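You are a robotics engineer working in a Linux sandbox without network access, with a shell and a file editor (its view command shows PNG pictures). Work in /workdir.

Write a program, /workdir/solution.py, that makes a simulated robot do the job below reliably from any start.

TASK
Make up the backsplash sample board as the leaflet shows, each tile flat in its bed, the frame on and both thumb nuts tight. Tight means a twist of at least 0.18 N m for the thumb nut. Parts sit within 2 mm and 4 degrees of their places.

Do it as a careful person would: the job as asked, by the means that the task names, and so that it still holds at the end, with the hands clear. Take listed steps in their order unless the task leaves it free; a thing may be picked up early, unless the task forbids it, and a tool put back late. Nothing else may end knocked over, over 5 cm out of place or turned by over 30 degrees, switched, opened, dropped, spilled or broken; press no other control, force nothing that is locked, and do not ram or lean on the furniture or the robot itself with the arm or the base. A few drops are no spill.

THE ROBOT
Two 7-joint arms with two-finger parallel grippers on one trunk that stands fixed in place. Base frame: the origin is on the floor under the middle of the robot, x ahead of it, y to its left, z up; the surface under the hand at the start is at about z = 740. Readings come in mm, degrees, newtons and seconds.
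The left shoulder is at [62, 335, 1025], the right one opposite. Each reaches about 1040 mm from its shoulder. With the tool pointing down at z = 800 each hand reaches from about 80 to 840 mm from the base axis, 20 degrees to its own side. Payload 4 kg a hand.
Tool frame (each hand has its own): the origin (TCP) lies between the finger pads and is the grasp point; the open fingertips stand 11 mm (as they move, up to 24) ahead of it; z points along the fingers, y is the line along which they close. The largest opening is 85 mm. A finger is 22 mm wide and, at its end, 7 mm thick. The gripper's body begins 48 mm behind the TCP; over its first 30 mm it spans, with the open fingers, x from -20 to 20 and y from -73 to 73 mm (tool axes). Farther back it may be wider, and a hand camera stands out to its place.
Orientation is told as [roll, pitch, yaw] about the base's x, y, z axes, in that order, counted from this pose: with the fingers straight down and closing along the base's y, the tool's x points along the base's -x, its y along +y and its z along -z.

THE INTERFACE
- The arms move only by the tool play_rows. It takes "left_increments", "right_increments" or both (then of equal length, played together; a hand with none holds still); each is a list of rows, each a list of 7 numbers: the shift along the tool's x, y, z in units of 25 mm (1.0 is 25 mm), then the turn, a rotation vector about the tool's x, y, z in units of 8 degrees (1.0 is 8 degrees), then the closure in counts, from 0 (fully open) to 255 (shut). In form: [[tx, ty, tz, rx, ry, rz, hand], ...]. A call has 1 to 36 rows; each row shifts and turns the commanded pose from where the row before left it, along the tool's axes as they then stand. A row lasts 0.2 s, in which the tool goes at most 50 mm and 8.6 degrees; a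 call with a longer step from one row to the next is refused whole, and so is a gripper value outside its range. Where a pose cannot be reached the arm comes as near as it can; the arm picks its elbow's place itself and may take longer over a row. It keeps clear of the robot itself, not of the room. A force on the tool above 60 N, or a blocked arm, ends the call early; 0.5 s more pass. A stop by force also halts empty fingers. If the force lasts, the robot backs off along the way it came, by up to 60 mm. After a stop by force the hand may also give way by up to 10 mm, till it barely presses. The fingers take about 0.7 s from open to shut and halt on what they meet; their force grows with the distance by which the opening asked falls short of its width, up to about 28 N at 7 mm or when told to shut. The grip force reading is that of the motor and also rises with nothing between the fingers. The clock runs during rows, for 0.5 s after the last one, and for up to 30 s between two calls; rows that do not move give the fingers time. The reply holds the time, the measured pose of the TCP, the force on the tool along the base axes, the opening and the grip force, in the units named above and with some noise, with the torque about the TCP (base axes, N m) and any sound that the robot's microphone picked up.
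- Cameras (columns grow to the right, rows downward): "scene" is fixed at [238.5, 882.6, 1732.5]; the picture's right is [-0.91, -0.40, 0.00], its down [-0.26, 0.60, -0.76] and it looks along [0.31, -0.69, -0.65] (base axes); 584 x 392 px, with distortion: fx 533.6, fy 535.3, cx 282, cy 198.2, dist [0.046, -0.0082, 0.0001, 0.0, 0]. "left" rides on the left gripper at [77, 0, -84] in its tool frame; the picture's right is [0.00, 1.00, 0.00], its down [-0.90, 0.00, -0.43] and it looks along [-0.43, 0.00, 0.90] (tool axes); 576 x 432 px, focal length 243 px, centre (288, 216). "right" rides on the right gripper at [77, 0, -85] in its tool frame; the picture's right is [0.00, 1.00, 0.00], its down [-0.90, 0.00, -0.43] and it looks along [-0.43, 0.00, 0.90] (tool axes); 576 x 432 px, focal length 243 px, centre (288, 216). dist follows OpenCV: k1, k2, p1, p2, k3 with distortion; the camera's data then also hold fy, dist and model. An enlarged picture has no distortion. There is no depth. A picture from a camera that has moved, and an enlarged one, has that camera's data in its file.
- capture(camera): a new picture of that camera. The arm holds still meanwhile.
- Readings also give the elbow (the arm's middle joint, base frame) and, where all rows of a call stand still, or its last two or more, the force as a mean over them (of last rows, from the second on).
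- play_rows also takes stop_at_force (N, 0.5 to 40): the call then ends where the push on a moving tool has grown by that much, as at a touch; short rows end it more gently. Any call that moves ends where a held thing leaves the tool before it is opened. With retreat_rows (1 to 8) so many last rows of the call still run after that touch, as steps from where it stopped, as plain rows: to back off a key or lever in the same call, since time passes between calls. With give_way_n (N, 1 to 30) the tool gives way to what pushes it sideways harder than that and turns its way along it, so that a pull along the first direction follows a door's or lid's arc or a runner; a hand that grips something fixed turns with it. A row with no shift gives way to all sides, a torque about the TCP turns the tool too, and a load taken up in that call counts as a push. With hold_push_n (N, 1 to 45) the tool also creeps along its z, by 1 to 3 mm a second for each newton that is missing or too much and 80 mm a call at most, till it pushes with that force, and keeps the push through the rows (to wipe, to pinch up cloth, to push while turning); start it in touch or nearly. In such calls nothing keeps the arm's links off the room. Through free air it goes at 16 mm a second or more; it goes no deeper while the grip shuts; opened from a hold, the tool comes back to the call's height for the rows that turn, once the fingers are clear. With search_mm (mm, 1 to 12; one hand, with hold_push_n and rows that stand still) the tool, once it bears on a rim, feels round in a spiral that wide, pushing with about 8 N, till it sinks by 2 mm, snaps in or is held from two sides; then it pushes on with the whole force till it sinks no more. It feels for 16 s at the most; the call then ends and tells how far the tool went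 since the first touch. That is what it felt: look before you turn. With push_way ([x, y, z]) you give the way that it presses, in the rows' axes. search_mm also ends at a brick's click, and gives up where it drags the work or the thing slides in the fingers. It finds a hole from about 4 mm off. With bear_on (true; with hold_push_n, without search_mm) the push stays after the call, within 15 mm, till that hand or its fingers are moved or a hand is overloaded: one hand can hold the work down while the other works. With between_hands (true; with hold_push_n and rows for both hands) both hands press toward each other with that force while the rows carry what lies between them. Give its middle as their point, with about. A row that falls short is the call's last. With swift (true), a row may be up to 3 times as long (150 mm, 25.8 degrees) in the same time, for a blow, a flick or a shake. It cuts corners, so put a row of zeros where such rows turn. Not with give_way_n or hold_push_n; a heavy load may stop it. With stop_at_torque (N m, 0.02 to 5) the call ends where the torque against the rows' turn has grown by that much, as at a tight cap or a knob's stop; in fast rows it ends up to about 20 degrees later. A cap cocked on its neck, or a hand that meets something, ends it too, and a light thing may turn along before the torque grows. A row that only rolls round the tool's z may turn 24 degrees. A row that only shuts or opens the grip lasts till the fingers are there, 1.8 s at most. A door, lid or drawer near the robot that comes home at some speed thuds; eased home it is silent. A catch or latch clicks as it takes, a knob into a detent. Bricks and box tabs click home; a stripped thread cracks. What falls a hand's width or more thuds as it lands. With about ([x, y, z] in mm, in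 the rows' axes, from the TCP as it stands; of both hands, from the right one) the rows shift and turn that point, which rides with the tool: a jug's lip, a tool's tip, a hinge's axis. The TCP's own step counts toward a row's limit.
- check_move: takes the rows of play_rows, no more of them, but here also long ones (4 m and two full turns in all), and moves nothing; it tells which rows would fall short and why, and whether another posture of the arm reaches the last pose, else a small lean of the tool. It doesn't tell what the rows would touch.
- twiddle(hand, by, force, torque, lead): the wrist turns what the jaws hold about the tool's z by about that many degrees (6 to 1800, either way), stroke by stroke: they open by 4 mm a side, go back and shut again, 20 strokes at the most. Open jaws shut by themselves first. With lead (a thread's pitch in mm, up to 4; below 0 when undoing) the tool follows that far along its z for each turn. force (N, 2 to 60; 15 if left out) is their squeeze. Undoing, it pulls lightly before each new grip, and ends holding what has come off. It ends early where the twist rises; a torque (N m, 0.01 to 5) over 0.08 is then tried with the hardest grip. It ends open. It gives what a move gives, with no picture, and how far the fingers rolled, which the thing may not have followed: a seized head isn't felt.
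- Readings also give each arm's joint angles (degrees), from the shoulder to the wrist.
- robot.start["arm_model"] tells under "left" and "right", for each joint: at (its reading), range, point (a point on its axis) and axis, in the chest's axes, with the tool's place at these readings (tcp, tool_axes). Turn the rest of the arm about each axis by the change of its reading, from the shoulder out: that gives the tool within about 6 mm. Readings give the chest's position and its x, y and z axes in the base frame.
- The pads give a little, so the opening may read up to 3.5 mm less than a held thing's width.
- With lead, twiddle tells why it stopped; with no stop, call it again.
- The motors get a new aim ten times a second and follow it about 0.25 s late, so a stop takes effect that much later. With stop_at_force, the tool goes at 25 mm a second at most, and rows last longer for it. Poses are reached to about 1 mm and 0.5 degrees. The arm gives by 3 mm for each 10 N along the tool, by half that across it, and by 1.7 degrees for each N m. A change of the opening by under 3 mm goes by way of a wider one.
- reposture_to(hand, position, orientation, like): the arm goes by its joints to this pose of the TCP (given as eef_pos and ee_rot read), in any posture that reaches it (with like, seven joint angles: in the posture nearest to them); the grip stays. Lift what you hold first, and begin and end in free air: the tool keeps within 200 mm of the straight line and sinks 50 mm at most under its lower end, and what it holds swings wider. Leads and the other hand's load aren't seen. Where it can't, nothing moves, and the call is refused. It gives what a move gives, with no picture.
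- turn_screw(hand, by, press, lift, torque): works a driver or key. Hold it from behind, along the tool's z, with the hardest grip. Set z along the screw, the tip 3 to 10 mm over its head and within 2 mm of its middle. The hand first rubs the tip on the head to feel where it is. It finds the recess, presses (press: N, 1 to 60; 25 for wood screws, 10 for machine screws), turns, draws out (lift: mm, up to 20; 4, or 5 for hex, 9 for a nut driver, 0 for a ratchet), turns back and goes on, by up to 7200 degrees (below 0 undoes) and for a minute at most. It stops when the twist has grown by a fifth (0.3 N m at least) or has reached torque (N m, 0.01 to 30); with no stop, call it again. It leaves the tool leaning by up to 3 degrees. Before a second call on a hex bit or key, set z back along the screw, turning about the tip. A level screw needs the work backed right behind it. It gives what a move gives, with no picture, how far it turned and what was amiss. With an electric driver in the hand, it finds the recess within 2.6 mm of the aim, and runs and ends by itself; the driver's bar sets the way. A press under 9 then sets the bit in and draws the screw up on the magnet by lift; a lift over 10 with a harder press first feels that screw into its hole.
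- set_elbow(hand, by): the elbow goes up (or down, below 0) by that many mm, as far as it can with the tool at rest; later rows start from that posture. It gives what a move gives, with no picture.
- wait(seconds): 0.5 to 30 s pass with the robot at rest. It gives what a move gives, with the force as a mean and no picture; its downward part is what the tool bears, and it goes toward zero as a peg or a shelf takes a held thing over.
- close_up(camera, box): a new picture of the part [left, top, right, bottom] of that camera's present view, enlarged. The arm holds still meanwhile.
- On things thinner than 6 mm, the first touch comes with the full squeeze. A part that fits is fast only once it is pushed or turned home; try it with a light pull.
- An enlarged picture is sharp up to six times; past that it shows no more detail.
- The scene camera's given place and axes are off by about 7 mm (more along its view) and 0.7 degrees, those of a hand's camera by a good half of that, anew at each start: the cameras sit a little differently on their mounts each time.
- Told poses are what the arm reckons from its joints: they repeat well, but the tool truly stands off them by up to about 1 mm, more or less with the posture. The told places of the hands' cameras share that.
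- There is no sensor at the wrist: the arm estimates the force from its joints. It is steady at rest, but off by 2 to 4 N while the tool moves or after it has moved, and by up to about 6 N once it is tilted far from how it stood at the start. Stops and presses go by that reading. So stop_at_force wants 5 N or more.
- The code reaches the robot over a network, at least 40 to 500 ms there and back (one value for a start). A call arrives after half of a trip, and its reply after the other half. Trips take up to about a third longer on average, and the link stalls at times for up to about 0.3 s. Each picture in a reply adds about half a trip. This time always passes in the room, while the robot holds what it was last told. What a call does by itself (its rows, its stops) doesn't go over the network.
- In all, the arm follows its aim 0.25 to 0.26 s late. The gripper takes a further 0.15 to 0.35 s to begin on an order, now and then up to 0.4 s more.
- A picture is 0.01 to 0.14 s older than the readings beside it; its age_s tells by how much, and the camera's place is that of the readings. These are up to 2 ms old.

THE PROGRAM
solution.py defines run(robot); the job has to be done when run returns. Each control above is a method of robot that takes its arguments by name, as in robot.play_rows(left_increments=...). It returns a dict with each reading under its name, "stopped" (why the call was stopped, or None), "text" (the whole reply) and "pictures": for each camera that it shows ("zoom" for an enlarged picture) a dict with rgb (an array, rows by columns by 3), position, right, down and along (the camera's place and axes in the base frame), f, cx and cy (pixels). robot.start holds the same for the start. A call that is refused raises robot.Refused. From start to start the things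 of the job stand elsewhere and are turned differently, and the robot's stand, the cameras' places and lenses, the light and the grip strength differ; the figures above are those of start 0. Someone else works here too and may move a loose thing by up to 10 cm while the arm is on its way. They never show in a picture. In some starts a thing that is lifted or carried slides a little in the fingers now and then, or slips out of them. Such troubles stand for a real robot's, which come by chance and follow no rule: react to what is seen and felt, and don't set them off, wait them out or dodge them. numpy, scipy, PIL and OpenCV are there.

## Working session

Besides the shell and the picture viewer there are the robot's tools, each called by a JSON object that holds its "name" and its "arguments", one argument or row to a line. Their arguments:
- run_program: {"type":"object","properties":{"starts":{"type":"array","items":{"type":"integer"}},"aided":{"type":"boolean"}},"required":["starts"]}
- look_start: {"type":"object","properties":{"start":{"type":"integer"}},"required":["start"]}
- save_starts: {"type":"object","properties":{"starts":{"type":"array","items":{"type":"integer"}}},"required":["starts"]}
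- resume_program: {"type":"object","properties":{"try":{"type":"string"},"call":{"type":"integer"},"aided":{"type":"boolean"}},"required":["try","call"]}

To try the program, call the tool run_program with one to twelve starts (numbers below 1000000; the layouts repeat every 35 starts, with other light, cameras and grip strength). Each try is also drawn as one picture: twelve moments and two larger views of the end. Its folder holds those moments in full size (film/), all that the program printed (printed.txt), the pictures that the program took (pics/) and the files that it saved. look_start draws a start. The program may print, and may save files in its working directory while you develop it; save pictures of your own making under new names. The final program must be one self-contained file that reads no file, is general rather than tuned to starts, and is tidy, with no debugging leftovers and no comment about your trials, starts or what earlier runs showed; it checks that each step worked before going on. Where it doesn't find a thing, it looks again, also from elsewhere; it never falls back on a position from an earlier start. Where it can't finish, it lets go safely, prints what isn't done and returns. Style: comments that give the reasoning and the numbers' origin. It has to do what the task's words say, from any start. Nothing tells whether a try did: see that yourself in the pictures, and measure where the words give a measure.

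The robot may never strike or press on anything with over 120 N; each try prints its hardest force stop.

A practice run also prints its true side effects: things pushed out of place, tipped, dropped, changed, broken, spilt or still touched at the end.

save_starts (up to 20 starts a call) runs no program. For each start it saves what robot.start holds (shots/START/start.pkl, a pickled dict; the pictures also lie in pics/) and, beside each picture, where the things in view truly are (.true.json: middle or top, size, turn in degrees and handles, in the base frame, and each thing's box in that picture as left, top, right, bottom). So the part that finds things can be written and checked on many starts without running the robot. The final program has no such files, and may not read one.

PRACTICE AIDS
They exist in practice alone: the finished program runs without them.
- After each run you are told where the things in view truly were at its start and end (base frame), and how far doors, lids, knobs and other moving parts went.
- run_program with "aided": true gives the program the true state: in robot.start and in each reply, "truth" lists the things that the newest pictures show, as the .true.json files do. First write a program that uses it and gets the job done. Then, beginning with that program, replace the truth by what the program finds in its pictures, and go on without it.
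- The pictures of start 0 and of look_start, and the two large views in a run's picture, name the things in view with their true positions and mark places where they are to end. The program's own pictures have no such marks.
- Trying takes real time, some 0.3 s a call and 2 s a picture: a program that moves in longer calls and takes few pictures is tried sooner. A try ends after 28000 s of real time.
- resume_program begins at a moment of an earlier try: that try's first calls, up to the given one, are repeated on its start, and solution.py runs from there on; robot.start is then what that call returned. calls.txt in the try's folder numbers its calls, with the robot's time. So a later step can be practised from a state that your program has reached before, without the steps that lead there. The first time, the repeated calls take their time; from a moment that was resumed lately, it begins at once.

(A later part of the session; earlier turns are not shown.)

{"name": "run_program", "arguments": {
  "starts": [33,67,63,35,36,37,38,39,40,41,42,43]
}}

```text
start 33: the program ran to its end; ended at 3284 s after 1685 calls; force stops 0; side effects: none; picture: runs/023_start33/film.png
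truly, at the start (base frame, mm): sample board middle [665.0, 40.0, 762.0], turned -90.0 degrees; travertine tile middle [669.0, -181.0, 745.0], turned -90.0 degrees; travertine tile middle [642.0, -313.0, 745.0], turned -129.0 degrees; medium slate strip middle [540.0, -268.0, 745.0], turned -157.0 degrees; short glass strip middle [796.0, 9.0, 745.0], turned 100.0 degrees; long glass strip middle [658.0, -399.0, 745.0], turned -178.0 degrees; short marble strip middle [504.0, -381.0, 745.0], turned 92.0 degrees; long glass strip middle [532.0, -152.0, 745.0], turned -98.0 degrees; medium glass strip middle [558.0, -347.0, 745.0], turned -99.0 degrees; travertine tile middle [816.0, -170.0, 745.0], turned 69.0 degrees; travertine tile middle [784.0, -287.0, 745.0], turned -176.0 degrees; sample frame middle [681.0, 315.0, 744.0], turned -3.0 degrees; thumb nut middle [566.0, 454.0, 747.0], turned 61.0 degrees; thumb nut middle [691.0, 490.0, 747.0], turned 5.0 degrees; model end wall middle [610.0, -487.0, 780.0], turned 0.0 degrees; model partition middle [610.0, -529.0, 780.0], turned 0.0 degrees
truly, at the end (base frame, mm): sample board middle [595.0, 17.0, 762.0], turned -83.0 degrees; travertine tile middle [642.0, 76.0, 759.0], turned -83.0 degrees; travertine tile middle [655.0, -27.0, 759.0], turned -83.0 degrees; medium slate strip middle [600.0, 89.0, 759.0], turned 97.0 degrees; short glass strip middle [606.0, 33.0, 759.0], turned 97.0 degrees; long glass strip middle [616.0, -36.0, 759.0], turned 97.0 degrees; short marble strip middle [572.0, 97.0, 759.0], turned 97.0 degrees; long glass strip middle [581.0, 28.0, 759.0], turned -83.0 degrees; medium glass strip middle [558.0, -347.0, 745.0], turned -99.0 degrees; travertine tile middle [816.0,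 -170.0, 745.0], turned 69.0 degrees; travertine tile middle [784.0, -287.0, 745.0], turned -176.0 degrees; sample frame middle [681.0, 315.0, 744.0], turned -3.0 degrees; thumb nut middle [566.0, 454.0, 747.0], turned 61.0 degrees; thumb nut middle [691.0, 490.0, 747.0], turned 5.0 degrees; model partition middle [610.0, -529.0, 780.0], turned 0.0 degrees; model end wall middle [610.0, -487.0, 780.0], turned 0.0 degrees
gain.
Working on the long black at (-12, -13.5): the long black does not go down in its bed. Looking again.
Working on the long black at (-12, -13.5): the long black does not go down in its bed. Looking again.
Working on the long black at (-12, -13.5): the fingers did not come down beside the long black. Looking again.
Working on the long black at (-12, -13.5): the long black is not where it was seen. Looking again.
Working on the long black at (-12, -13.5): the long black is not in the fingers. Looking again.
Working on the long black at (-12, -13.5): the fingers did not come down beside the long black. Looking again.
Working on the long black at (-12, -13.5): the fingers did not come down beside the long black. Looking again.
Working on the long black at (-12, -13.5): the fingers did not meet the long black. Looking again.
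Working on the long black at (-12, -13.5): the long black is not where it was seen. Looking again.
Working on the long black at (-12, -13.5): the long black is not in the fingers. Looking again.
Working on the long black at (-12, -13.5): the left arm cannot reach its goal. Looking again.
Working on the long black at (-12, -13.5): the fingers did not come down beside the long black. Looking again.
Working on the long black at (-12, -13.5): the long black is not where it was seen. Looking again.
Working on the long black at (-12, -13.5): the long black is not in the fingers. Looking again.
Working on the long black at (-12, -13.5): the fingers did not meet the long black. Looking again.
Working on the long black at (-12, -13.5): the long black is not where it was seen. Looking again.
Working on the long black at (-12, -13.5): the long black is not in the fingers. Looking again.
Working on the long black at (-12, -13.5): the fingers did not come down beside the long black. Looking again.
Working on the long black at (-12, -13.5): the fingers did not meet the long black. Looking again.
Working on the long black at (-12, -13.5): the long black is not where it was seen. Looking again.
Working on the long black at (-12, -13.5): the fingers did not come down beside the long black. Looking again.
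Working on the long black at (-12, -13.5): the long black is not where it was seen. Looking again.
Working on the long black at (-12, -13.5): the long black is not in the fingers. Looking again.
Not done: long black at (-12, -13.5); medium amber at (70, -13.5); travertine at (-52, -54); travertine at (52, -54); frame; nut at (-122, 0); nut at (122, 0)

start 67: the program ran to its end; ended at 1538 s after 708 calls; force stops 0; side effects: none; picture: runs/023_start67/film.png
truly, at the start (base frame, mm): sample board middle [668.0, 120.0, 762.0], turned -91.0 degrees; travertine tile middle [632.0, -99.0, 745.0], turned -88.0 degrees; travertine tile middle [579.0, -221.0, 745.0], turned -54.0 degrees; medium slate strip middle [499.0, -267.0, 745.0], turned -87.0 degrees; short glass strip middle [531.0, 145.0, 745.0], turned -179.0 degrees; long glass strip middle [558.0, -93.0, 745.0], turned -93.0 degrees; short marble strip middle [693.0, -211.0, 745.0], turned 5.0 degrees; long glass strip middle [809.0, -46.0, 745.0], turned 83.0 degrees; medium glass strip middle [523.0, 39.0, 745.0], turned -98.0 degrees; travertine tile middle [795.0, -168.0, 745.0], turned -72.0 degrees; travertine tile middle [773.0, -289.0, 745.0], turned -35.0 degrees; sample frame middle [662.0, 399.0, 744.0], turned 6.0 degrees; thumb nut middle [514.0, 214.0, 747.0], turned -109.0 degrees; thumb nut middle [657.0, 560.0, 747.0], turned -103.0 degrees; model end wall middle [610.0, -387.0, 780.0], turned 0.0 degrees; model partition middle [610.0, -429.0, 780.0], turned 0.0 degrees
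truly, at the end (base frame, mm): sample board middle [655.0, 135.0, 762.0], turned -91.0 degrees; travertine tile middle [710.0, 186.0, 759.0], turned -91.0 degrees; travertine tile middle [709.0, 82.0, 759.0], turned -90.0 degrees; medium slate strip middle [670.0, 205.0, 759.0], turned -91.0 degrees; short glass strip middle [669.0, 149.0, 759.0], turned 89.0 degrees; long glass strip middle [668.0, 79.0, 759.0], turned -91.0 degrees; short marble strip middle [643.0, 217.0, 759.0], turned 89.0 degrees; long glass strip middle [642.0, 148.0, 759.0], turned 89.0 degrees; medium glass strip middle [641.0, 65.0, 759.0], turned -91.0 degrees; travertine tile middle [602.0, 188.0, 759.0], turned -91.0 degrees; travertine tile middle [601.0, 84.0, 759.0], turned -91.0 degrees; sample frame middle [655.0, 135.0, 769.0], turned 89.0 degrees; thumb nut middle [653.0, 13.0, 780.0], turned -156.0 degrees; model partition middle [610.0, -429.0, 780.0], turned 0.0 degrees; model end wall middle [610.0, -387.0, 780.0], turned 0.0 degrees; model door wall middle [685.0, -513.0, 780.0], turned 0.0 degrees
Working on the marble at (-82, -13.5): the marble is not where it was seen. Looking again.
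The board is made up: ten tiles, the frame, both nuts tight.

start 63: the program ran to its end; ended at 1268 s after 597 calls; force stops 0; side effects: none; picture: runs/023_start63/film.png
truly, at the start (base frame, mm): sample board middle [642.0, -62.0, 762.0], turned -93.0 degrees; travertine tile middle [663.0, -277.0, 745.0], turned -96.0 degrees; travertine tile middle [747.0, -343.0, 745.0], turned -97.0 degrees; medium slate strip middle [611.0, -439.0, 745.0], turned 53.0 degrees; short glass strip middle [584.0, -264.0, 745.0], turned -117.0 degrees; long glass strip middle [507.0, -179.0, 745.0], turned 88.0 degrees; short marble strip middle [533.0, -439.0, 745.0], turned -100.0 degrees; long glass strip middle [545.0, -532.0, 745.0], turned 171.0 degrees; medium glass strip middle [551.0, -354.0, 745.0], turned -58.0 degrees; travertine tile middle [812.0, -200.0, 745.0], turned 92.0 degrees; travertine tile middle [847.0, -480.0, 745.0], turned 94.0 degrees; sample frame middle [721.0, 228.0, 744.0], turned -6.0 degrees; thumb nut middle [671.0, 394.0, 747.0], turned 170.0 degrees; thumb nut middle [796.0, 27.0, 747.0], turned -20.0 degrees
truly, at the end (base frame, mm): sample board middle [624.0, -72.0, 762.0], turned -94.0 degrees; travertine tile middle [682.0, -25.0, 759.0], turned -94.0 degrees; travertine tile middle [673.0, -128.0, 759.0], turned -95.0 degrees; medium slate strip middle [643.0, -4.0, 759.0], turned 86.0 degrees; short glass strip middle [638.0, -60.0, 759.0], turned -95.0 degrees; long glass strip middle [633.0, -129.0, 759.0], turned -94.0 degrees; short marble strip middle [616.0, 11.0, 759.0], turned -94.0 degrees; long glass strip middle [611.0, -59.0, 759.0], turned 86.0 degrees; medium glass strip middle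 [605.0, -141.0, 759.0], turned -94.0 degrees; travertine tile middle [574.0, -16.0, 759.0], turned 86.0 degrees; travertine tile middle [566.0, -120.0, 759.0], turned 85.0 degrees; sample frame middle [624.0, -73.0, 769.0], turned -95.0 degrees; thumb nut middle [633.0, 49.0, 780.0], turned 164.0 degrees; thumb nut middle [614.0, -194.0, 780.0], turned -67.0 degrees; model end wall middle [610.0, -587.0, 780.0], turned 0.0 degrees; model partition middle [610.0, -629.0, 780.0], turned 0.0 degrees
The board is made up: ten tiles, the frame, both nuts tight.

start 35: the program ran to its end; ended at 9044 s after 1625 calls; force stops 0; side effects: none; picture: runs/023_start35/film.png
truly, at the start (base frame, mm): sample board middle [641.0, -102.0, 762.0], turned -87.0 degrees; travertine tile middle [698.0, -295.0, 745.0], turned 173.0 degrees; travertine tile middle [671.0, -483.0, 745.0], turned -85.0 degrees; medium slate strip middle [673.0, -573.0, 745.0], turned 178.0 degrees; short glass strip middle [542.0, -578.0, 745.0], turned -98.0 degrees; long glass strip middle [547.0, -382.0, 745.0], turned -85.0 degrees; short marble strip middle [581.0, -486.0, 745.0], turned 8.0 degrees; long glass strip middle [595.0, -401.0, 745.0], turned -92.0 degrees; medium glass strip middle [661.0, -370.0, 745.0], turned -39.0 degrees; travertine tile middle [774.0, -409.0, 745.0], turned -172.0 degrees; travertine tile middle [897.0, -449.0, 745.0], turned -133.0 degrees; sample frame middle [675.0, 198.0, 744.0], turned 0.0 degrees; thumb nut middle [597.0, 327.0, 747.0], turned -180.0 degrees; thumb nut middle [896.0, 340.0, 747.0], turned -144.0 degrees; model end wall middle [610.0, -637.0, 780.0], turned 0.0 degrees; model partition middle [610.0, -679.0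, 780.0], turned 0.0 degrees
truly, at the end (base frame, mm): sample board middle [650.0, -134.0, 762.0], turned -84.0 degrees; travertine tile middle [698.0, -77.0, 759.0], turned 96.0 degrees; travertine tile middle [708.0, -180.0, 759.0], turned -84.0 degrees; medium slate strip middle [656.0, -63.0, 759.0], turned -84.0 degrees; short glass strip middle [661.0, -118.0, 759.0], turned -84.0 degrees; long glass strip middle [668.0, -188.0, 759.0], turned -84.0 degrees; short marble strip middle [628.0, -53.0, 759.0], turned 96.0 degrees; long glass strip middle [635.0, -123.0, 759.0], turned -84.0 degrees; medium glass strip middle [643.0, -205.0, 759.0], turned -85.0 degrees; travertine tile middle [591.0, -88.0, 759.0], turned -84.0 degrees; travertine tile middle [601.0, -191.0, 759.0], turned -84.0 degrees; sample frame middle [641.0, -90.0, 768.0], turned 105.0 degrees; thumb nut middle [628.0, 68.0, 752.0], turned 168.0 degrees; thumb nut middle [600.0, 198.0, 747.0], turned -87.0 degrees; model end wall middle [610.0, -637.0, 780.0], turned 0.0 degrees; model partition middle [610.0, -679.0, 780.0], turned 0.0 degrees
Working on the slate at (-70, 13.5): the slate is not in the fingers. Looking again.
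Working on the slate at (-70, 13.5): the right arm stopped in row 8 (right hand): the held thing left the tool; the commanded pose is now the measured one. Looking again.
Working on the nut at (-122, 0): the nut is not on the stud. Looking again.
Working on the nut at (-122, 0): the nut is not on the stud. Looking again.
Working on the nut at (-122, 0): the nut is not on the stud. Looking again.
Working on the nut at (-122, 0): the nut is not on the stud. Looking again.
Working on the nut at (-122, 0): the nut is not on the stud. Looking again.
Working on the nut at (-122, 0): the nut is not on the stud. Looking again.
Working on the nut at (-122, 0): the nut is not on the stud. Looking again.
Working on the nut at (-122, 0): the nut is not on the stud. Looking again.
Working on the nut at (-122, 0): the nut is not on the stud. Looking again.
Working on the nut at (-122, 0): the nut is not on the stud. Looking again.
Working on the nut at (-122, 0): the nut is not on the stud. Looking again.
Working on the nut at (-122, 0): the nut is not on the stud. Looking again.
Working on the nut at (-122, 0): the nut is not on the stud. Looking again.
Working on the nut at (-122, 0): the nut is not where it was seen. Looking again.
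Working on the nut at (-122, 0): the nut is not where it was seen. Looking again.
Working on the nut at (-122, 0): the nut is not where it was seen. Looking again.
Working on the nut at (-122, 0): the nut is not where it was seen. Looking again.
Working on the nut at (-122, 0): the nut is not where it was seen. Looking again.
Working on the nut at (-122, 0): the nut is not where it was seen. Looking again.
Working on the nut at (-122, 0): the nut is not where it was seen. Looking again.
Working on the nut at (-122, 0): the nut is not on the stud. Looking again.
Working on the nut at (-122, 0): the nut is not where it was seen. Looking again.
Not done: nut at (-122, 0); nut at (122, 0)

start 36: the program ran to its end; ended at 1315 s after 592 calls; force stops 0; side effects: none; picture: runs/023_start36/film.png
truly, at the start (base frame, mm): sample board middle [665.0, -60.0, 762.0], turned -90.0 degrees; travertine tile middle [919.0, -335.0, 745.0], turned -98.0 degrees; travertine tile middle [633.0, -373.0, 745.0], turned 91.0 degrees; medium slate strip middle [803.0, -511.0, 745.0], turned 140.0 degrees; short glass strip middle [667.0, -280.0, 745.0], turned -138.0 degrees; long glass strip middle [625.0, -490.0, 745.0], turned 57.0 degrees; short marble strip middle [526.0, -511.0, 745.0], turned -119.0 degrees; long glass strip middle [544.0, -343.0, 745.0], turned -45.0 degrees; medium glass strip middle [523.0, -137.0, 745.0], turned 77.0 degrees; travertine tile middle [576.0, -244.0, 745.0], turned -1.0 degrees; travertine tile middle [763.0, -400.0, 745.0], turned -73.0 degrees; sample frame middle [654.0, 207.0, 744.0], turned -1.0 degrees; thumb nut middle [541.0, 382.0, 747.0], turned 164.0 degrees; thumb nut middle [727.0, 373.0, 747.0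], turned -171.0 degrees; model end wall middle [610.0, -587.0, 780.0], turned 0.0 degrees; model partition middle [610.0, -629.0, 780.0], turned 0.0 degrees
truly, at the end (base frame, mm): sample board middle [626.0, -71.0, 762.0], turned -92.0 degrees; travertine tile middle [570.0, -121.0, 759.0], turned -92.0 degrees; travertine tile middle [682.0, -21.0, 759.0], turned 88.0 degrees; medium slate strip middle [643.0, -2.0, 759.0], turned 88.0 degrees; short glass strip middle [640.0, -58.0, 759.0], turned -92.0 degrees; long glass strip middle [638.0, -128.0, 759.0], turned 88.0 degrees; short marble strip middle [616.0, 11.0, 759.0], turned -92.0 degrees; long glass strip middle [613.0, -59.0, 759.0], turned -93.0 degrees; medium glass strip middle [610.0, -141.0, 759.0], turned 87.0 degrees; travertine tile middle [678.0, -126.0, 759.0], turned 88.0 degrees; travertine tile middle [574.0, -17.0, 759.0], turned -92.0 degrees; sample frame middle [626.0, -72.0, 769.0], turned -92.0 degrees; thumb nut middle [621.0, -193.0, 780.0], turned 160.0 degrees; thumb nut middle [631.0, 51.0, 780.0], turned -179.0 degrees; model end wall middle [610.0, -587.0, 780.0], turned 0.0 degrees; model partition middle [610.0, -629.0, 780.0], turned 0.0 degrees
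The board is made up: ten tiles, the frame, both nuts tight.

start 37: the program ran to its end; ended at 1602 s after 669 calls; force stops 0; side effects: none; picture: runs/023_start37/film.png
truly, at the start (base frame, mm): sample board middle [711.0, -123.0, 762.0], turned -84.0 degrees; travertine tile middle [665.0, -466.0, 745.0], turned 132.0 degrees; travertine tile middle [924.0, -345.0, 745.0], turned 152.0 degrees; medium slate strip middle [553.0, -550.0, 745.0], turned 179.0 degrees; short glass strip middle [574.0, -329.0, 745.0], turned 128.0 degrees; long glass strip middle [511.0, -430.0, 745.0], turned 90.0 degrees; short marble strip middle [716.0, -560.0, 745.0], turned 132.0 degrees; long glass strip middle [580.0, -450.0, 745.0], turned 86.0 degrees; medium glass strip middle [535.0, -222.0, 745.0], turned -157.0 degrees; travertine tile middle [793.0, -351.0, 745.0], turned -89.0 degrees; travertine tile middle [940.0, -488.0, 745.0], turned -159.0 degrees; sample frame middle [678.0, 170.0, 744.0], turned -3.0 degrees; thumb nut middle [729.0, 360.0, 747.0], turned 150.0 degrees; thumb nut middle [665.0, 321.0, 747.0], turned -10.0 degrees
truly, at the end (base frame, mm): sample board middle [668.0, -117.0, 762.0], turned -80.0 degrees; travertine tile middle [712.0, -56.0, 759.0], turned 100.0 degrees; travertine tile middle [606.0, -75.0, 759.0], turned 100.0 degrees; medium slate strip middle [669.0, -45.0, 759.0], turned 99.0 degrees; short glass strip middle [679.0, -100.0, 759.0], turned 100.0 degrees; long glass strip middle [692.0, -169.0, 759.0], turned 100.0 degrees; short marble strip middle [641.0, -38.0, 759.0], turned 100.0 degrees; long glass strip middle [652.0, -107.0, 759.0], turned 100.0 degrees; medium glass strip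 middle [667.0, -187.0, 759.0], turned 100.0 degrees; travertine tile middle [730.0, -158.0, 759.0], turned -80.0 degrees; travertine tile middle [624.0, -177.0, 759.0], turned -80.0 degrees; sample frame middle [668.0, -117.0, 769.0], turned -80.0 degrees; thumb nut middle [689.0, -237.0, 780.0], turned 98.0 degrees; thumb nut middle [647.0, 4.0, 780.0], turned -51.0 degrees; model end wall middle [610.0, -637.0, 780.0], turned 0.0 degrees; model partition middle [610.0, -679.0, 780.0], turned 0.0 degrees
Working on the nut at (-122, 0): the left arm stopped in row 11 (left hand): the held thing left the tool; the commanded pose is now the measured one. Looking again.
The board is made up: ten tiles, the frame, both nuts tight.

start 38: the program ran to its end; ended at 1503 s after 672 calls; force stops 0; side effects: none; picture: runs/023_start38/film.png
truly, at the start (base frame, mm): sample board middle [714.0, 36.0, 762.0], turned -93.0 degrees; travertine tile middle [605.0, -203.0, 745.0], turned -90.0 degrees; travertine tile middle [628.0, -297.0, 745.0], turned -177.0 degrees; medium slate strip middle [654.0, -398.0, 745.0], turned 135.0 degrees; short glass strip middle [535.0, -85.0, 745.0], turned -55.0 degrees; long glass strip middle [534.0, -254.0, 745.0], turned 105.0 degrees; short marble strip middle [541.0, -391.0, 745.0], turned -159.0 degrees; long glass strip middle [536.0, 43.0, 745.0], turned 102.0 degrees; medium glass strip middle [885.0, -305.0, 745.0], turned 51.0 degrees; travertine tile middle [682.0, -201.0, 745.0], turned -97.0 degrees; travertine tile middle [749.0, -343.0, 745.0], turned -103.0 degrees; sample frame middle [676.0, 310.0, 744.0], turned 1.0 degrees; thumb nut middle [525.0, 496.0, 747.0], turned 147.0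 degrees; thumb nut middle [609.0, 468.0, 747.0], turned 52.0 degrees; model end wall middle [610.0, -487.0, 780.0], turned 0.0 degrees; model partition middle [610.0, -529.0, 780.0], turned 0.0 degrees
truly, at the end (base frame, mm): sample board middle [642.0, 26.0, 762.0], turned -102.0 degrees; travertine tile middle [685.0, -36.0, 759.0], turned -101.0 degrees; travertine tile middle [600.0, 88.0, 759.0], turned -102.0 degrees; medium slate strip middle [670.0, 92.0, 759.0], turned 78.0 degrees; short glass strip middle [659.0, 37.0, 759.0], turned -101.0 degrees; long glass strip middle [644.0, -32.0, 759.0], turned 78.0 degrees; short marble strip middle [646.0, 109.0, 759.0], turned -101.0 degrees; long glass strip middle [632.0, 40.0, 759.0], turned -102.0 degrees; medium glass strip middle [615.0, -40.0, 759.0], turned 79.0 degrees; travertine tile middle [706.0, 66.0, 759.0], turned -101.0 degrees; travertine tile middle [579.0, -14.0, 759.0], turned -102.0 degrees; sample frame middle [643.0, 25.0, 769.0], turned 78.0 degrees; thumb nut middle [618.0, -94.0, 780.0], turned 100.0 degrees; thumb nut middle [667.0, 145.0, 780.0], turned 50.0 degrees; model partition middle [610.0, -529.0, 780.0], turned 0.0 degrees; model end wall middle [610.0, -487.0, 780.0], turned 0.0 degrees
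The board is made up: ten tiles, the frame, both nuts tight.

start 39: the program ran to its end; ended at 1434 s after 667 calls; force stops 0; side effects: none; picture: runs/023_start39/film.png
truly, at the start (base frame, mm): sample board middle [642.0, 44.0, 762.0], turned -84.0 degrees; travertine tile middle [906.0, -239.0, 745.0], turned 68.0 degrees; travertine tile middle [658.0, -352.0, 745.0], turned -96.0 degrees; medium slate strip middle [593.0, -402.0, 745.0], turned -75.0 degrees; short glass strip middle [785.0, -118.0, 745.0], turned -83.0 degrees; long glass strip middle [546.0, -289.0, 745.0], turned -89.0 degrees; short marble strip middle [773.0, -211.0, 745.0], turned 10.0 degrees; long glass strip middle [552.0, -193.0, 745.0], turned 163.0 degrees; medium glass strip middle [804.0, -18.0, 745.0], turned 90.0 degrees; travertine tile middle [683.0, -190.0, 745.0], turned -85.0 degrees; travertine tile middle [757.0, -375.0, 745.0], turned 87.0 degrees; sample frame middle [676.0, 317.0, 744.0], turned 4.0 degrees; thumb nut middle [573.0, 454.0, 747.0], turned 153.0 degrees; thumb nut middle [656.0, 487.0, 747.0], turned -64.0 degrees; model end wall middle [610.0, -487.0, 780.0], turned 0.0 degrees; model partition middle [610.0, -529.0, 780.0], turned 0.0 degrees
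truly, at the end (base frame, mm): sample board middle [587.0, 9.0, 762.0], turned -85.0 degrees; travertine tile middle [537.0, -47.0, 759.0], turned 95.0 degrees; travertine tile middle [645.0, -39.0, 759.0], turned -85.0 degrees; medium slate strip middle [594.0, 80.0, 759.0], turned -85.0 degrees; short glass strip middle [599.0, 24.0, 759.0], turned -85.0 degrees; long glass strip middle [605.0, -46.0, 759.0], turned -85.0 degrees; short marble strip middle [567.0, 90.0, 759.0], turned 95.0 degrees; long glass strip middle [572.0, 20.0, 759.0], turned 94.0 degrees; medium glass strip middle [579.0, -62.0, 759.0], turned 95.0 degrees; travertine tile middle [637.0, 65.0, 759.0], turned -85.0 degrees; travertine tile middle [528.0, 56.0, 759.0], turned 95.0 degrees; sample frame middle [586.0, 8.0, 769.0], turned -85.0 degrees; thumb nut middle [577.0, 130.0, 780.0], turned 149.0 degrees; thumb nut middle [597.0, -113.0, 780.0], turned -79.0 degrees; model partition middle [610.0, -529.0, 780.0], turned 0.0 degrees; model end wall middle [610.0, -487.0, 780.0], turned 0.0 degrees
Working on the long black at (-12, -13.5): the long black is not where it was seen. Looking again.
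Working on the nut at (122, 0): the left arm stopped in row 11 (left hand): the held thing left the tool; the commanded pose is now the measured one. Looking again.
Working on the nut at (122, 0): the left arm stopped in row 14 (left hand): the held thing left the tool; the commanded pose is now the measured one. Looking again.
The board is made up: ten tiles, the frame, both nuts tight.

start 40: the program ran to its end; ended at 1575 s after 718 calls; force stops 0; side effects: none; picture: runs/023_start40/film.png
truly, at the start (base frame, mm): sample board middle [688.0, 28.0, 762.0], turned -1.0 degrees; travertine tile middle [652.0, -178.0, 745.0], turned -85.0 degrees; travertine tile middle [674.0, -356.0, 745.0], turned 82.0 degrees; medium slate strip middle [519.0, -393.0, 745.0], turned 52.0 degrees; short glass strip middle [595.0, -155.0, 745.0], turned -93.0 degrees; long glass strip middle [531.0, -240.0, 745.0], turned -98.0 degrees; short marble strip middle [842.0, -399.0, 745.0], turned 69.0 degrees; long glass strip middle [580.0, -252.0, 745.0], turned -95.0 degrees; medium glass strip middle [536.0, -157.0, 745.0], turned 13.0 degrees; travertine tile middle [830.0, -171.0, 745.0], turned -24.0 degrees; travertine tile middle [751.0, -332.0, 745.0], turned -90.0 degrees; sample frame middle [684.0, 285.0, 744.0], turned 11.0 degrees; thumb nut middle [679.0, 450.0, 747.0], turned -136.0 degrees; thumb nut middle [767.0, 465.0, 747.0], turned 130.0 degrees; model end wall middle [610.0, -487.0, 780.0], turned 0.0 degrees; model partition middle [610.0, -529.0, 780.0], turned 0.0 degrees
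truly, at the end (base frame, mm): sample board middle [616.0, 151.0, 762.0], turned 1.0 degrees; travertine tile middle [563.0, 204.0, 759.0], turned 1.0 degrees; travertine tile middle [566.0, 96.0, 759.0], turned 1.0 degrees; medium slate strip middle [547.0, 163.0, 759.0], turned 1.0 degrees; short glass strip middle [602.0, 164.0, 759.0], turned -179.0 degrees; long glass strip middle [672.0, 165.0, 759.0], turned -179.0 degrees; short marble strip middle [535.0, 136.0, 759.0], turned 1.0 degrees; long glass strip middle [605.0, 137.0, 759.0], turned -179.0 degrees; medium glass strip middle [686.0, 138.0, 759.0], turned 1.0 degrees; travertine tile middle [669.0, 98.0, 759.0], turned 1.0 degrees; travertine tile middle [667.0, 206.0, 759.0], turned 1.0 degrees; sample frame middle [617.0, 152.0, 769.0], turned 1.0 degrees; thumb nut middle [494.0, 149.0, 780.0], turned 153.0 degrees; thumb nut middle [738.0, 153.0, 780.0], turned 126.0 degrees; model partition middle [610.0, -529.0, 780.0], turned 0.0 degrees; model end wall middle [610.0, -487.0, 780.0], turned 0.0 degrees
Working on the travertine at (-52, 54): the travertine is not where it was seen. Looking again.
Working on the short black at (-14, 13.5): the short black's bed is empty. Looking again.
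The board is made up: ten tiles, the frame, both nuts tight.

start 41: the program ran to its end; ended at 1542 s after 691 calls; force stops 0; side effects: none; picture: runs/023_start41/film.png
truly, at the start (base frame, mm): sample board middle [668.0, -60.0, 762.0], turned -5.0 degrees; travertine tile middle [639.0, -324.0, 745.0], turned 29.0 degrees; travertine tile middle [684.0, -524.0, 745.0], turned -97.0 degrees; medium slate strip middle [788.0, -245.0, 745.0], turned -126.0 degrees; short glass strip middle [817.0, -366.0, 745.0], turned 93.0 degrees; long glass strip middle [546.0, -351.0, 745.0], turned -102.0 degrees; short marble strip middle [610.0, -526.0, 745.0], turned -155.0 degrees; long glass strip middle [635.0, -227.0, 745.0], turned -155.0 degrees; medium glass strip middle [730.0, -251.0, 745.0], turned 87.0 degrees; travertine tile middle [754.0, -361.0, 745.0], turned -102.0 degrees; travertine tile middle [842.0, -489.0, 745.0], turned -134.0 degrees; sample frame middle [670.0, 162.0, 744.0], turned 1.0 degrees; thumb nut middle [524.0, 307.0, 747.0], turned 161.0 degrees; thumb nut middle [712.0, 319.0, 747.0], turned 131.0 degrees
truly, at the end (base frame, mm): sample board middle [624.0, -180.0, 762.0], turned -5.0 degrees; travertine tile middle [577.0, -122.0, 759.0], turned -5.0 degrees; travertine tile middle [568.0, -229.0, 759.0], turned 175.0 degrees; medium slate strip middle [556.0, -161.0, 759.0], turned 175.0 degrees; short glass strip middle [612.0, -165.0, 759.0], turned 175.0 degrees; long glass strip middle [680.0, -171.0, 759.0], turned 175.0 degrees; short marble strip middle [542.0, -187.0, 759.0], turned 175.0 degrees; long glass strip middle [611.0, -192.0, 759.0], turned 175.0 degrees; medium glass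 strip middle [692.0, -199.0, 759.0], turned -5.0 degrees; travertine tile middle [680.0, -130.0, 759.0], turned 175.0 degrees; travertine tile middle [671.0, -238.0, 759.0], turned 175.0 degrees; sample frame middle [623.0, -181.0, 769.0], turned -5.0 degrees; thumb nut middle [502.0, -170.0, 780.0], turned 106.0 degrees; thumb nut middle [746.0, -190.0, 780.0], turned 90.0 degrees; model end wall middle [610.0, -637.0, 780.0], turned 0.0 degrees; model partition middle [610.0, -679.0, 780.0], turned 0.0 degrees
Working on the travertine at (52, 54): the right arm stopped in row 6 (right hand): the held thing left the tool; the commanded pose is now the measured one. Looking again.
Working on the travertine at (52, 54): the fingers did not meet the travertine. Looking again.
The board is made up: ten tiles, the frame, both nuts tight.

start 42: the program ran to its end; ended at 1343 s after 603 calls; force stops 0; side effects: none; picture: runs/023_start42/film.png
truly, at the start (base frame, mm): sample board middle [654.0, 48.0, 762.0], turned -91.0 degrees; travertine tile middle [676.0, -171.0, 745.0], turned -87.0 degrees; travertine tile middle [659.0, -362.0, 745.0], turned -83.0 degrees; medium slate strip middle [556.0, -417.0, 745.0], turned 167.0 degrees; short glass strip middle [595.0, -271.0, 745.0], turned 103.0 degrees; long glass strip middle [526.0, -327.0, 745.0], turned -117.0 degrees; short marble strip middle [757.0, -199.0, 745.0], turned -69.0 degrees; long glass strip middle [595.0, -168.0, 745.0], turned 119.0 degrees; medium glass strip middle [530.0, -163.0, 745.0], turned 89.0 degrees; travertine tile middle [816.0, -87.0, 745.0], turned -70.0 degrees; travertine tile middle [760.0, -361.0, 745.0], turned 80.0 degrees; sample frame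 middle [715.0, 323.0, 744.0], turned -3.0 degrees; thumb nut middle [533.0, 323.0, 747.0], turned 133.0 degrees; thumb nut middle [819.0, 466.0, 747.0], turned -25.0 degrees; model end wall middle [610.0, -487.0, 780.0], turned 0.0 degrees; model partition middle [610.0, -529.0, 780.0], turned 0.0 degrees
truly, at the end (base frame, mm): sample board middle [599.0, 38.0, 762.0], turned -94.0 degrees; travertine tile middle [656.0, 86.0, 759.0], turned -94.0 degrees; travertine tile middle [650.0, -17.0, 759.0], turned -94.0 degrees; medium slate strip middle [617.0, 107.0, 759.0], turned 86.0 degrees; short glass strip middle [613.0, 51.0, 759.0], turned 86.0 degrees; long glass strip middle [609.0, -19.0, 759.0], turned -93.0 degrees; short marble strip middle [591.0, 121.0, 759.0], turned -93.0 degrees; long glass strip middle [586.0, 51.0, 759.0], turned 86.0 degrees; medium glass strip middle [582.0, -32.0, 759.0], turned 86.0 degrees; travertine tile middle [542.0, -10.0, 759.0], turned -94.0 degrees; travertine tile middle [548.0, 93.0, 759.0], turned 86.0 degrees; sample frame middle [600.0, 38.0, 769.0], turned 86.0 degrees; thumb nut middle [591.0, -84.0, 780.0], turned -72.0 degrees; model partition middle [610.0, -529.0, 780.0], turned 0.0 degrees; model end wall middle [610.0, -487.0, 780.0], turned 0.0 degrees; model window wall middle [685.0, -571.0, 780.0], turned 0.0 degrees
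The board is made up: ten tiles, the frame, both nuts tight.

start 43: the program ran to its end; ended at 1745 s after 723 calls; force stops 0; side effects: none; picture: runs/023_start43/film.png
truly, at the start (base frame, mm): sample board middle [723.0, 239.0, 762.0], turned 89.0 degrees; travertine tile middle [574.0, 162.0, 745.0], turned 83.0 degrees; travertine tile middle [659.0, -173.0, 745.0], turned -94.0 degrees; medium slate strip middle [569.0, -139.0, 745.0], turned 100.0 degrees; short glass strip middle [782.0, -224.0, 745.0], turned 170.0 degrees; long glass strip middle [533.0, -42.0, 745.0], turned -76.0 degrees; short marble strip middle [556.0, -218.0, 745.0], turned -72.0 degrees; long glass strip middle [595.0, -31.0, 745.0], turned -83.0 degrees; medium glass strip middle [834.0, 0.0, 745.0], turned -64.0 degrees; travertine tile middle [681.0, 29.0, 745.0], turned -96.0 degrees; travertine tile middle [774.0, -152.0, 745.0], turned 178.0 degrees; sample frame middle [683.0, 516.0, 744.0], turned 1.0 degrees; thumb nut middle [530.0, 293.0, 747.0], turned -25.0 degrees; thumb nut middle [531.0, 674.0, 747.0], turned 113.0 degrees; model end wall middle [610.0, -287.0, 780.0], turned 0.0 degrees; model partition middle [610.0, -329.0, 780.0], turned 0.0 degrees
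truly, at the end (base frame, mm): sample board middle [688.0, 253.0, 762.0], turned 90.0 degrees; travertine tile middle [634.0, 200.0, 759.0], turned 90.0 degrees; travertine tile middle [742.0, 201.0, 759.0], turned -90.0 degrees; medium slate strip middle [674.0, 183.0, 759.0], turned 90.0 degrees; short glass strip middle [674.0, 238.0, 759.0], turned 90.0 degrees; long glass strip middle [674.0, 308.0, 759.0], turned -90.0 degrees; short marble strip middle [702.0, 171.0, 759.0], turned -90.0 degrees; long glass strip middle [701.0, 241.0, 759.0], turned -90.0 degrees; medium glass strip middle [701.0, 323.0, 759.0], turned -89.0 degrees; travertine tile middle [634.0, 305.0, 759.0], turned -90.0 degrees; travertine tile middle [742.0, 305.0, 759.0], turned -90.0 degrees; sample frame middle [687.0, 252.0, 769.0], turned 90.0 degrees; thumb nut middle [687.0, 375.0, 780.0], turned 66.0 degrees; model partition middle [610.0, -329.0, 780.0], turned 0.0 degrees; model door wall middle [685.0, -413.0, 780.0], turned 0.0 degrees; model window wall middle [685.0, -371.0, 780.0], turned 0.0 degrees
Working on the slate at (-70, 13.5): the slate is not where it was seen. Looking again.
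Working on the travertine at (52, -54): the travertine is not where it was seen. Looking again.
The board is made up: ten tiles, the frame, both nuts tight.
```

```bash
cd /workdir; grep -n "long black" runs/023_start33/log.txt | head -5; awk '/pick .*long black/{f=1} f' runs/023_start33/log.txt | cut -c1-220 | head -120
```

```text
5:[34 82s] found board@[664, 40, 740]/-90 frame@[680, 316, 741]/176 travertine@[814, -172, 740]/68 travertine@[782, -286, 740]/4 travertine@[668, -182, 740]/88 travertine@[640, -312, 740]/52 long amber@[656, -398, 740]/4 medium amber@[558, -346, 740]/80 long black@[532, -152, 740]/84 short black@[794, 8, 740]/100 marble@[506, -380, 740]/96 nut@[690, 490, 736]/0 nut@[566, 456, 736]/0 slate@[540, -268, 740]/20
10:[60 142s]  found board@[606, 56, 740]/-82 frame@[680, 316, 741]/176 travertine@[814, -172, 740]/68 travertine@[782, -288, 740]/4 travertine@[668, -180, 740]/92 travertine@[642, -314, 740]/52 long amber@[656, -398, 740]/4 medium amber@[558, -346, 740]/80 long black@[532, -152, 740]/84 short black@[794, 6, 740]/100 marble@[504, -380, 740]/92 nut@[564, 456, 736]/0 nut@[692, 490, 736]/0 slate@[540, -268, 740]/20
11:[60 142s] > transfer left long black@[532, -152, 740]/84 [510.0, 440.0, 740.0] y-81.5 t0.0
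12:[60 142s]   > pick left long black@[532, -152, 740]/84 [0.0, 0.0, 0.0] y0.0 t0.0
13:[66 164s]    fit long black  [v17] 10 [-0.61 -0.54 -1.48 -0.   -0.05 -2.44] s0.98 n74
[60 142s]   > pick left long black@[532, -152, 740]/84 [0.0, 0.0, 0.0] y0.0 t0.0
[66 164s]    fit long black  [v17] 10 [-0.61 -0.54 -1.48 -0.   -0.05 -2.44] s0.98 n74
[70 172s]  picked ground -0.03 o 23.1 held [ 0.    0.   25.63] j [47.2, 66.1, 5.1, 46.3, -5.3, 67.7, -124.6]
[73 184s]  feel True 4.9
[76 188s] > transfer right travertine@[668, -180, 740]/92 [550.0, -160.0, 740.0] y-81.5 t0.0
[76 188s]   > pick right travertine@[668, -180, 740]/92 [0.0, 0.0, 0.0] y0.0 t0.0
[82 202s]    fit travertine  [v18] 10 [ 0.2  -0.36 -0.72  0.09  0.1  -1.94] s1.00 n93
[88 211s]  picked ground -0.36 o 50.0 held [ 0.    0.   22.06] j [19.3, 59.4, 12.4, 63.5, -12.5, 58.4, -96.1]
[91 218s]  feel True 5.0
[93 221s]  > pick left travertine@[551, -160, 740]/98 [0.0, 0.0, 0.0] y0.0 t0.0
[99 237s]   fit travertine  [v19] 10 [-0.75 -0.39 -0.76  0.03  0.21 -0.66] s0.98 n89
[104 245s] picked ground -0.2 o 50.3 held [ 0.   0.  22.7] j [38.4, 72.3, -25.1, 36.7, 24.7, 74.3, 29.0]
[104 245s] > lay_tile left [travertine,-52,54]
[107 252s]  load v20 travertine [ 0.49 -0.03 -0.81 -0.1   0.24  0.14]
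[110 254s]  fit board  [v21,v22] 8 [ 0.3  -0.22 -0.49  0.25 -0.16 -1.85] s0.74 n144
[121 264s]  settled [-0.61  0.1  -0.52 -0.1   0.14  0.29]
[123 268s]  > check_tile [travertine,-52,54]
[127 270s]   fit board  [v23,v24] 6 [ 0.95  0.09  0.09  0.12 -0.18 -0.17] s0.74 n188
[129 277s]   press -0.5
[132 283s]   press -0.4
[134 285s]  > pick right travertine@[642, -314, 740]/52 [0.0, 0.0, 0.0] y0.0 t0.0
[140 298s]   fit travertine  [v25] 10 [ 0.36  1.86 -0.89 -0.03 -0.11 -0.61] s0.98 n87
[144 305s] picked ground -0.3 o 50.0 held [ 0.   0.  22.3] j [-6.3, 55.2, -15.1, 75.3, 15.7, 51.6, 38.8]
[144 305s] > lay_tile right [travertine,52,54]
[147 312s]  load v26 travertine [-0.06  0.35 -0.8  -0.17  0.01  0.13]
[150 314s]  fit board  [v27,v28] 8 [ 0.24 -0.62 -0.17  0.21 -0.08  0.8 ] s0.79 n163
[161 324s]  settled [-0.37 -0.35  0.27 -0.07 -0.01  0.32]
[163 327s]  > check_tile [travertine,52,54]
[167 329s]   fit board  [v29,v30] 6 [-0.18 -0.03  0.08  0.23  0.22 -0.05] s0.78 n210
[169 335s]   press -0.4
[172 341s]   press -0.5
[174 344s] > transfer right slate@[540, -268, 740]/20 [560.0, -150.0, 740.0] y7.2 t0.0
[174 344s]   > pick right slate@[540, -268, 740]/20 [0.0, 0.0, 0.0] y0.0 t0.0
[178 350s]    fit slate  [v31] 10 [-0.32  0.94 -0.49 -0.01 -0.22  2.7 ] s0.78 n54
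[184 359s]  picked ground -0.17 o 22.8 held [ 0.    0.   25.47] j [4.0, 44.5, -5.1, 98.6, 5.8, 37.1, 10.7]
[187 366s]  feel True 5.0
[189 369s]  > pick left slate@[561, -151, 740]/7 [0.0, 0.0, 0.0] y0.0 t0.0
[195 382s]   fit slate  [v32] 10 [ 0.71  0.11 -0.82 -0.01 -0.21 -0.98] s0.91 n61
[200 390s] picked ground -0.07 o 22.8 held [ 0.    0.   25.47] j [41.4, 70.2, -8.2, 37.6, 8.0, 72.6, -53.0]
[200 390s] > lay_tile left [slate,-70,13.50]
[203 396s]  load v33 slate [ 0.13  0.06 -0.62  0.18 -0.26 -0.64]
[206 398s]  fit board  [v34,v35] 8 [-0.17 -0.14 -0.64  0.05 -0.13 -0.66] s0.66 n130
[215 407s]  settled [ 0.08  0.1  -0.43 -0.02 -0.04 -0.25]
[217 410s]  > check_tile [slate,-70,13.50]
[221 412s]   fit board  [v36,v37] 6 [ 0.5   0.08 -0.48 -0.15  0.01 -0.07] s0.69 n169
[223 418s]   press -0.23
[226 424s]   press -0.53
[228 426s] > slide left short black@[794, 6, 740]/100 [-70.0, 150.0, 0.0]
[232 432s]  fit short black  [v38] 10 [ 2.93 -2.26 -1.62  0.11 -0.07 -0.93] s0.68 n25
[232 432s]  lean [v38] short black@[794, 6, 740]/100 [795.7, 9.4, 738.4] y99.0 t1.6 s1.00 n37
[235 438s]  feel True 9.6
[239 449s]  fit short black  [v39] 10 [ 0.31  0.64 -1.63 -0.   -0.11 -0.02] s0.68 n32
[239 449s]  lean [v39] short black@[724, 156, 740]/99 [722.5, 156.5, 737.2] y98.7 t5.1 s1.00 n35
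[239 449s]  > pick left short black@[723, 156, 740]/99 [0.0, 0.0, 0.0] y0.0 t0.0
[243 456s]   fit short black  [v40] 10 [ 0.03 -0.05 -1.52  0.01  0.23 -0.05] s1.00 n43
[250 466s] picked ground -0.07 o 22.8 held [ 0.    0.   25.27] j [6.5, 70.7, -28.0, 41.3, 27.6, 72.3, 55.6]
[250 466s] > lay_tile left [short black,-14,13.50]
[253 470s]  load v41 short black [ 0.36  0.   -1.11  0.35 -0.18 -0.46]
[256 472s]  fit board  [v42,v43] 8 [ 0.12  0.94 -0.26 -0.09 -0.11  0.01] s0.75 n148
[261 478s]  settled [-0.11 -0.16  0.06 -0.15 -0.08  0.22]
[263 481s]  > check_tile [short black,-14,13.50]
[267 483s]   fit board  [v44,v45] 6 [-0.03 -0.34 -0.16 -0.14 -0.13 -0.03] s0.81 n234
[269 488s]   press -0.53
[272 493s]   press -0.43
[274 495s]  > pick right long amber@[656, -398, 740]/4 [0.0, 0.0, 0.0] y0.0 t0.0
[280 508s]   fit long amber  [v46] 10 [ 0.98 -0.14 -1.12 -0.05  0.29 -1.75] s1.00 n70
[284 516s] picked ground -0.23 o 22.8 held [ 0.    0.   25.53] j [-9.2, 56.2, -5.3, 70.0, 5.5, 54.3, 5.3]
[284 516s] > lay_tile right [long amber,56,13.50]
[287 523s]  load v47 long amber [ 0.02  0.29 -1.03 -0.04 -0.23 -0.01]
[290 525s]  fit board  [v48,v49] 8 [-0.18  0.05 -0.53 -0.19 -0.17  0.39] s0.80 n90
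[301 536s]  settled [ 0.53  0.4  -0.09  0.06  0.03 -0.16]
[303 540s]  > check_tile [long amber,56,13.50]
[307 542s]   fit board  [v50,v51] 6 [ 0.36 -0.38 -0.51 -0.39 -0.28  0.03] s0.77 n210
[309 548s]   press -0.27
[312 554s]   press -0.47
[314 556s]  > pick right marble@[504, -380, 740]/92 [0.0, 0.0, 0.0] y0.0 t0.0
[318 563s]   fit marble  [v52] 10 [-0.61  0.18 -0.68  0.04  0.14  0.28] s1.00 n33
[322 570s] picked ground -0.07 o 22.8 held [ 0.    0.   25.47] j [2.6, 41.7, 14.0, 106.7, -17.3, 33.7, -65.2]
[322 570s] > lay_tile right [marble,-82,-13.50]
[325 578s]  load v53 marble [-0.28 -0.31 -0.57  0.05  0.3  -0.09]
[328 580s]  fit board  [v54,v55] 8 [ 0.21  0.41 -0.24 -0.25 -0.07 -0.13] s0.77 n146
[339 591s]  settled [ 0.57 -0.86 -0.32  0.05  0.1  -0.01]
[341 594s]  > check_tile [marble,-82,-13.50]
[345 596s]   fit board  [v56,v57] 6 [ 0.05 -0.78 -0.43 -0.14 -0.    0.06] s0.74 n155
[347 602s]   press -0.43
[350 606s]   press -0.53
[352 609s]  > pick left long black@[512, 440, 740]/98 [0.0, 0.0, 0.0] y0.0 t0.0
[358 624s]   fit long black  [v58] 10 [ 3.26 -7.96 -1.39 -0.01 -0.05 -0.07] s0.66 n46
[358 624s]   lean [v58] long black@[512, 440, 740]/98 [520.3, 439.6, 738.1] y98.1 t2.4 s0.64 n44
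[363 632s] picked ground -0.27 o 22.8 held [ 0.    0.   25.67] j [-28.2, 46.1, -22.1, 100.1, 25.8, 38.9, 73.7]
[363 632s] > lay_tile left [long black,-12,-13.50]
[366 639s]  load v59 long black [ 0.16 -0.05 -1.67  0.04 -0.27 -0.49]
[369 641s]  fit board  [v60,v61] 8 [ 0.39  0.8  -0.66 -0.   -0.01 -0.51] s0.73 n183
[378 650s]  settled [ 0.17 -0.15 -0.42  0.16 -0.27  0.17]
[380 654s]  > check_tile [long black,-12,-13.50]
[384 656s]   fit board  [v62,v63] 6 [ 0.08  0.16 -0.25 -0.07 -0.09 -0.03] s0.76 n257
[386 662s]   press -8.13
[387 663s]   fit long black  [v63] 6 [-0.9   0.05  0.15  1.09  6.47 -0.09] s0.89 n46
[387 663s]   fit long black  [v63] 6 [-0.77  0.44  2.91  2.93  6.58 -0.26] s0.89 n57
[387 663s]   > skim left long black [591.3, 64.7, 753.3] y-83.4 t0.0 96.68
[389 667s]    feel False 0.1
[398 679s]   fit board  [v64,v65] 6 [ 0.09  0.25 -0.34 -0.08 -0.07  0.01] s0.74 n248
[400 686s]   press -8.33
[401 686s]   fit long black  [v65] 6 [-0.36  0.31  2.12  0.66  5.51 -0.17] s0.80 n56
[401 686s]   fit long black  [v65] 6 [-0.27  0.61  4.51 -0.    5.47 -0.23] s0.80 n59
[403 691s]   press 4.17
[403 691s]   > rub left [591.8, 65.0, 757.4] y-83.6 t5.5 [591.6, 64.7, 753.3] y-83.4 t0.0 2.55
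[409 700s]   fit board  [v66,v67] 6 [ 0.07 -0.26 -0.17 -0.11 -0.11  0.04] s0.77 n262
[411 706s]   press -7.53
[412 707s]   fit long black  [v67] 6 [-0.2   0.49  1.69  3.96  3.69 -0.62] s0.70 n51
[412 707s]   fit long black  [v67] 6 [ 0.35 -0.03  1.9   2.41 -1.44 -0.12] s0.64 n44
[412 707s]   > skim left long black [591.3, 64.6, 753.5] y-83.4 t0.0 96.68
[414 712s]    feel False -0.1
[420 722s]   fit board  [v68,v69] 6 [-0.12  0.13  0.01 -0.1  -0.13  0.01] s0.76 n258
[422 728s]   press -8.03
[423 729s]   fit long black  [v69] 6 [-0.56  0.77  0.66  6.26  4.62 -0.61] s0.77 n53
[423 729s]   fit long black  [v69] 6 [-0.24  0.36 -0.77  5.5  -0.59 -0.1 ] s0.80 n54
[425 734s]   press 3.77
[425 734s]   > rub left [592.1, 65.4, 756.7] y-83.7 t7.3 [591.4, 64.8, 753.6] y-83.4 t0.0 3.05
[431 743s]   fit board  [v70,v71] 6 [ 0.3  -0.06 -0.25 -0.09 -0.07  0.02] s0.76 n259
```

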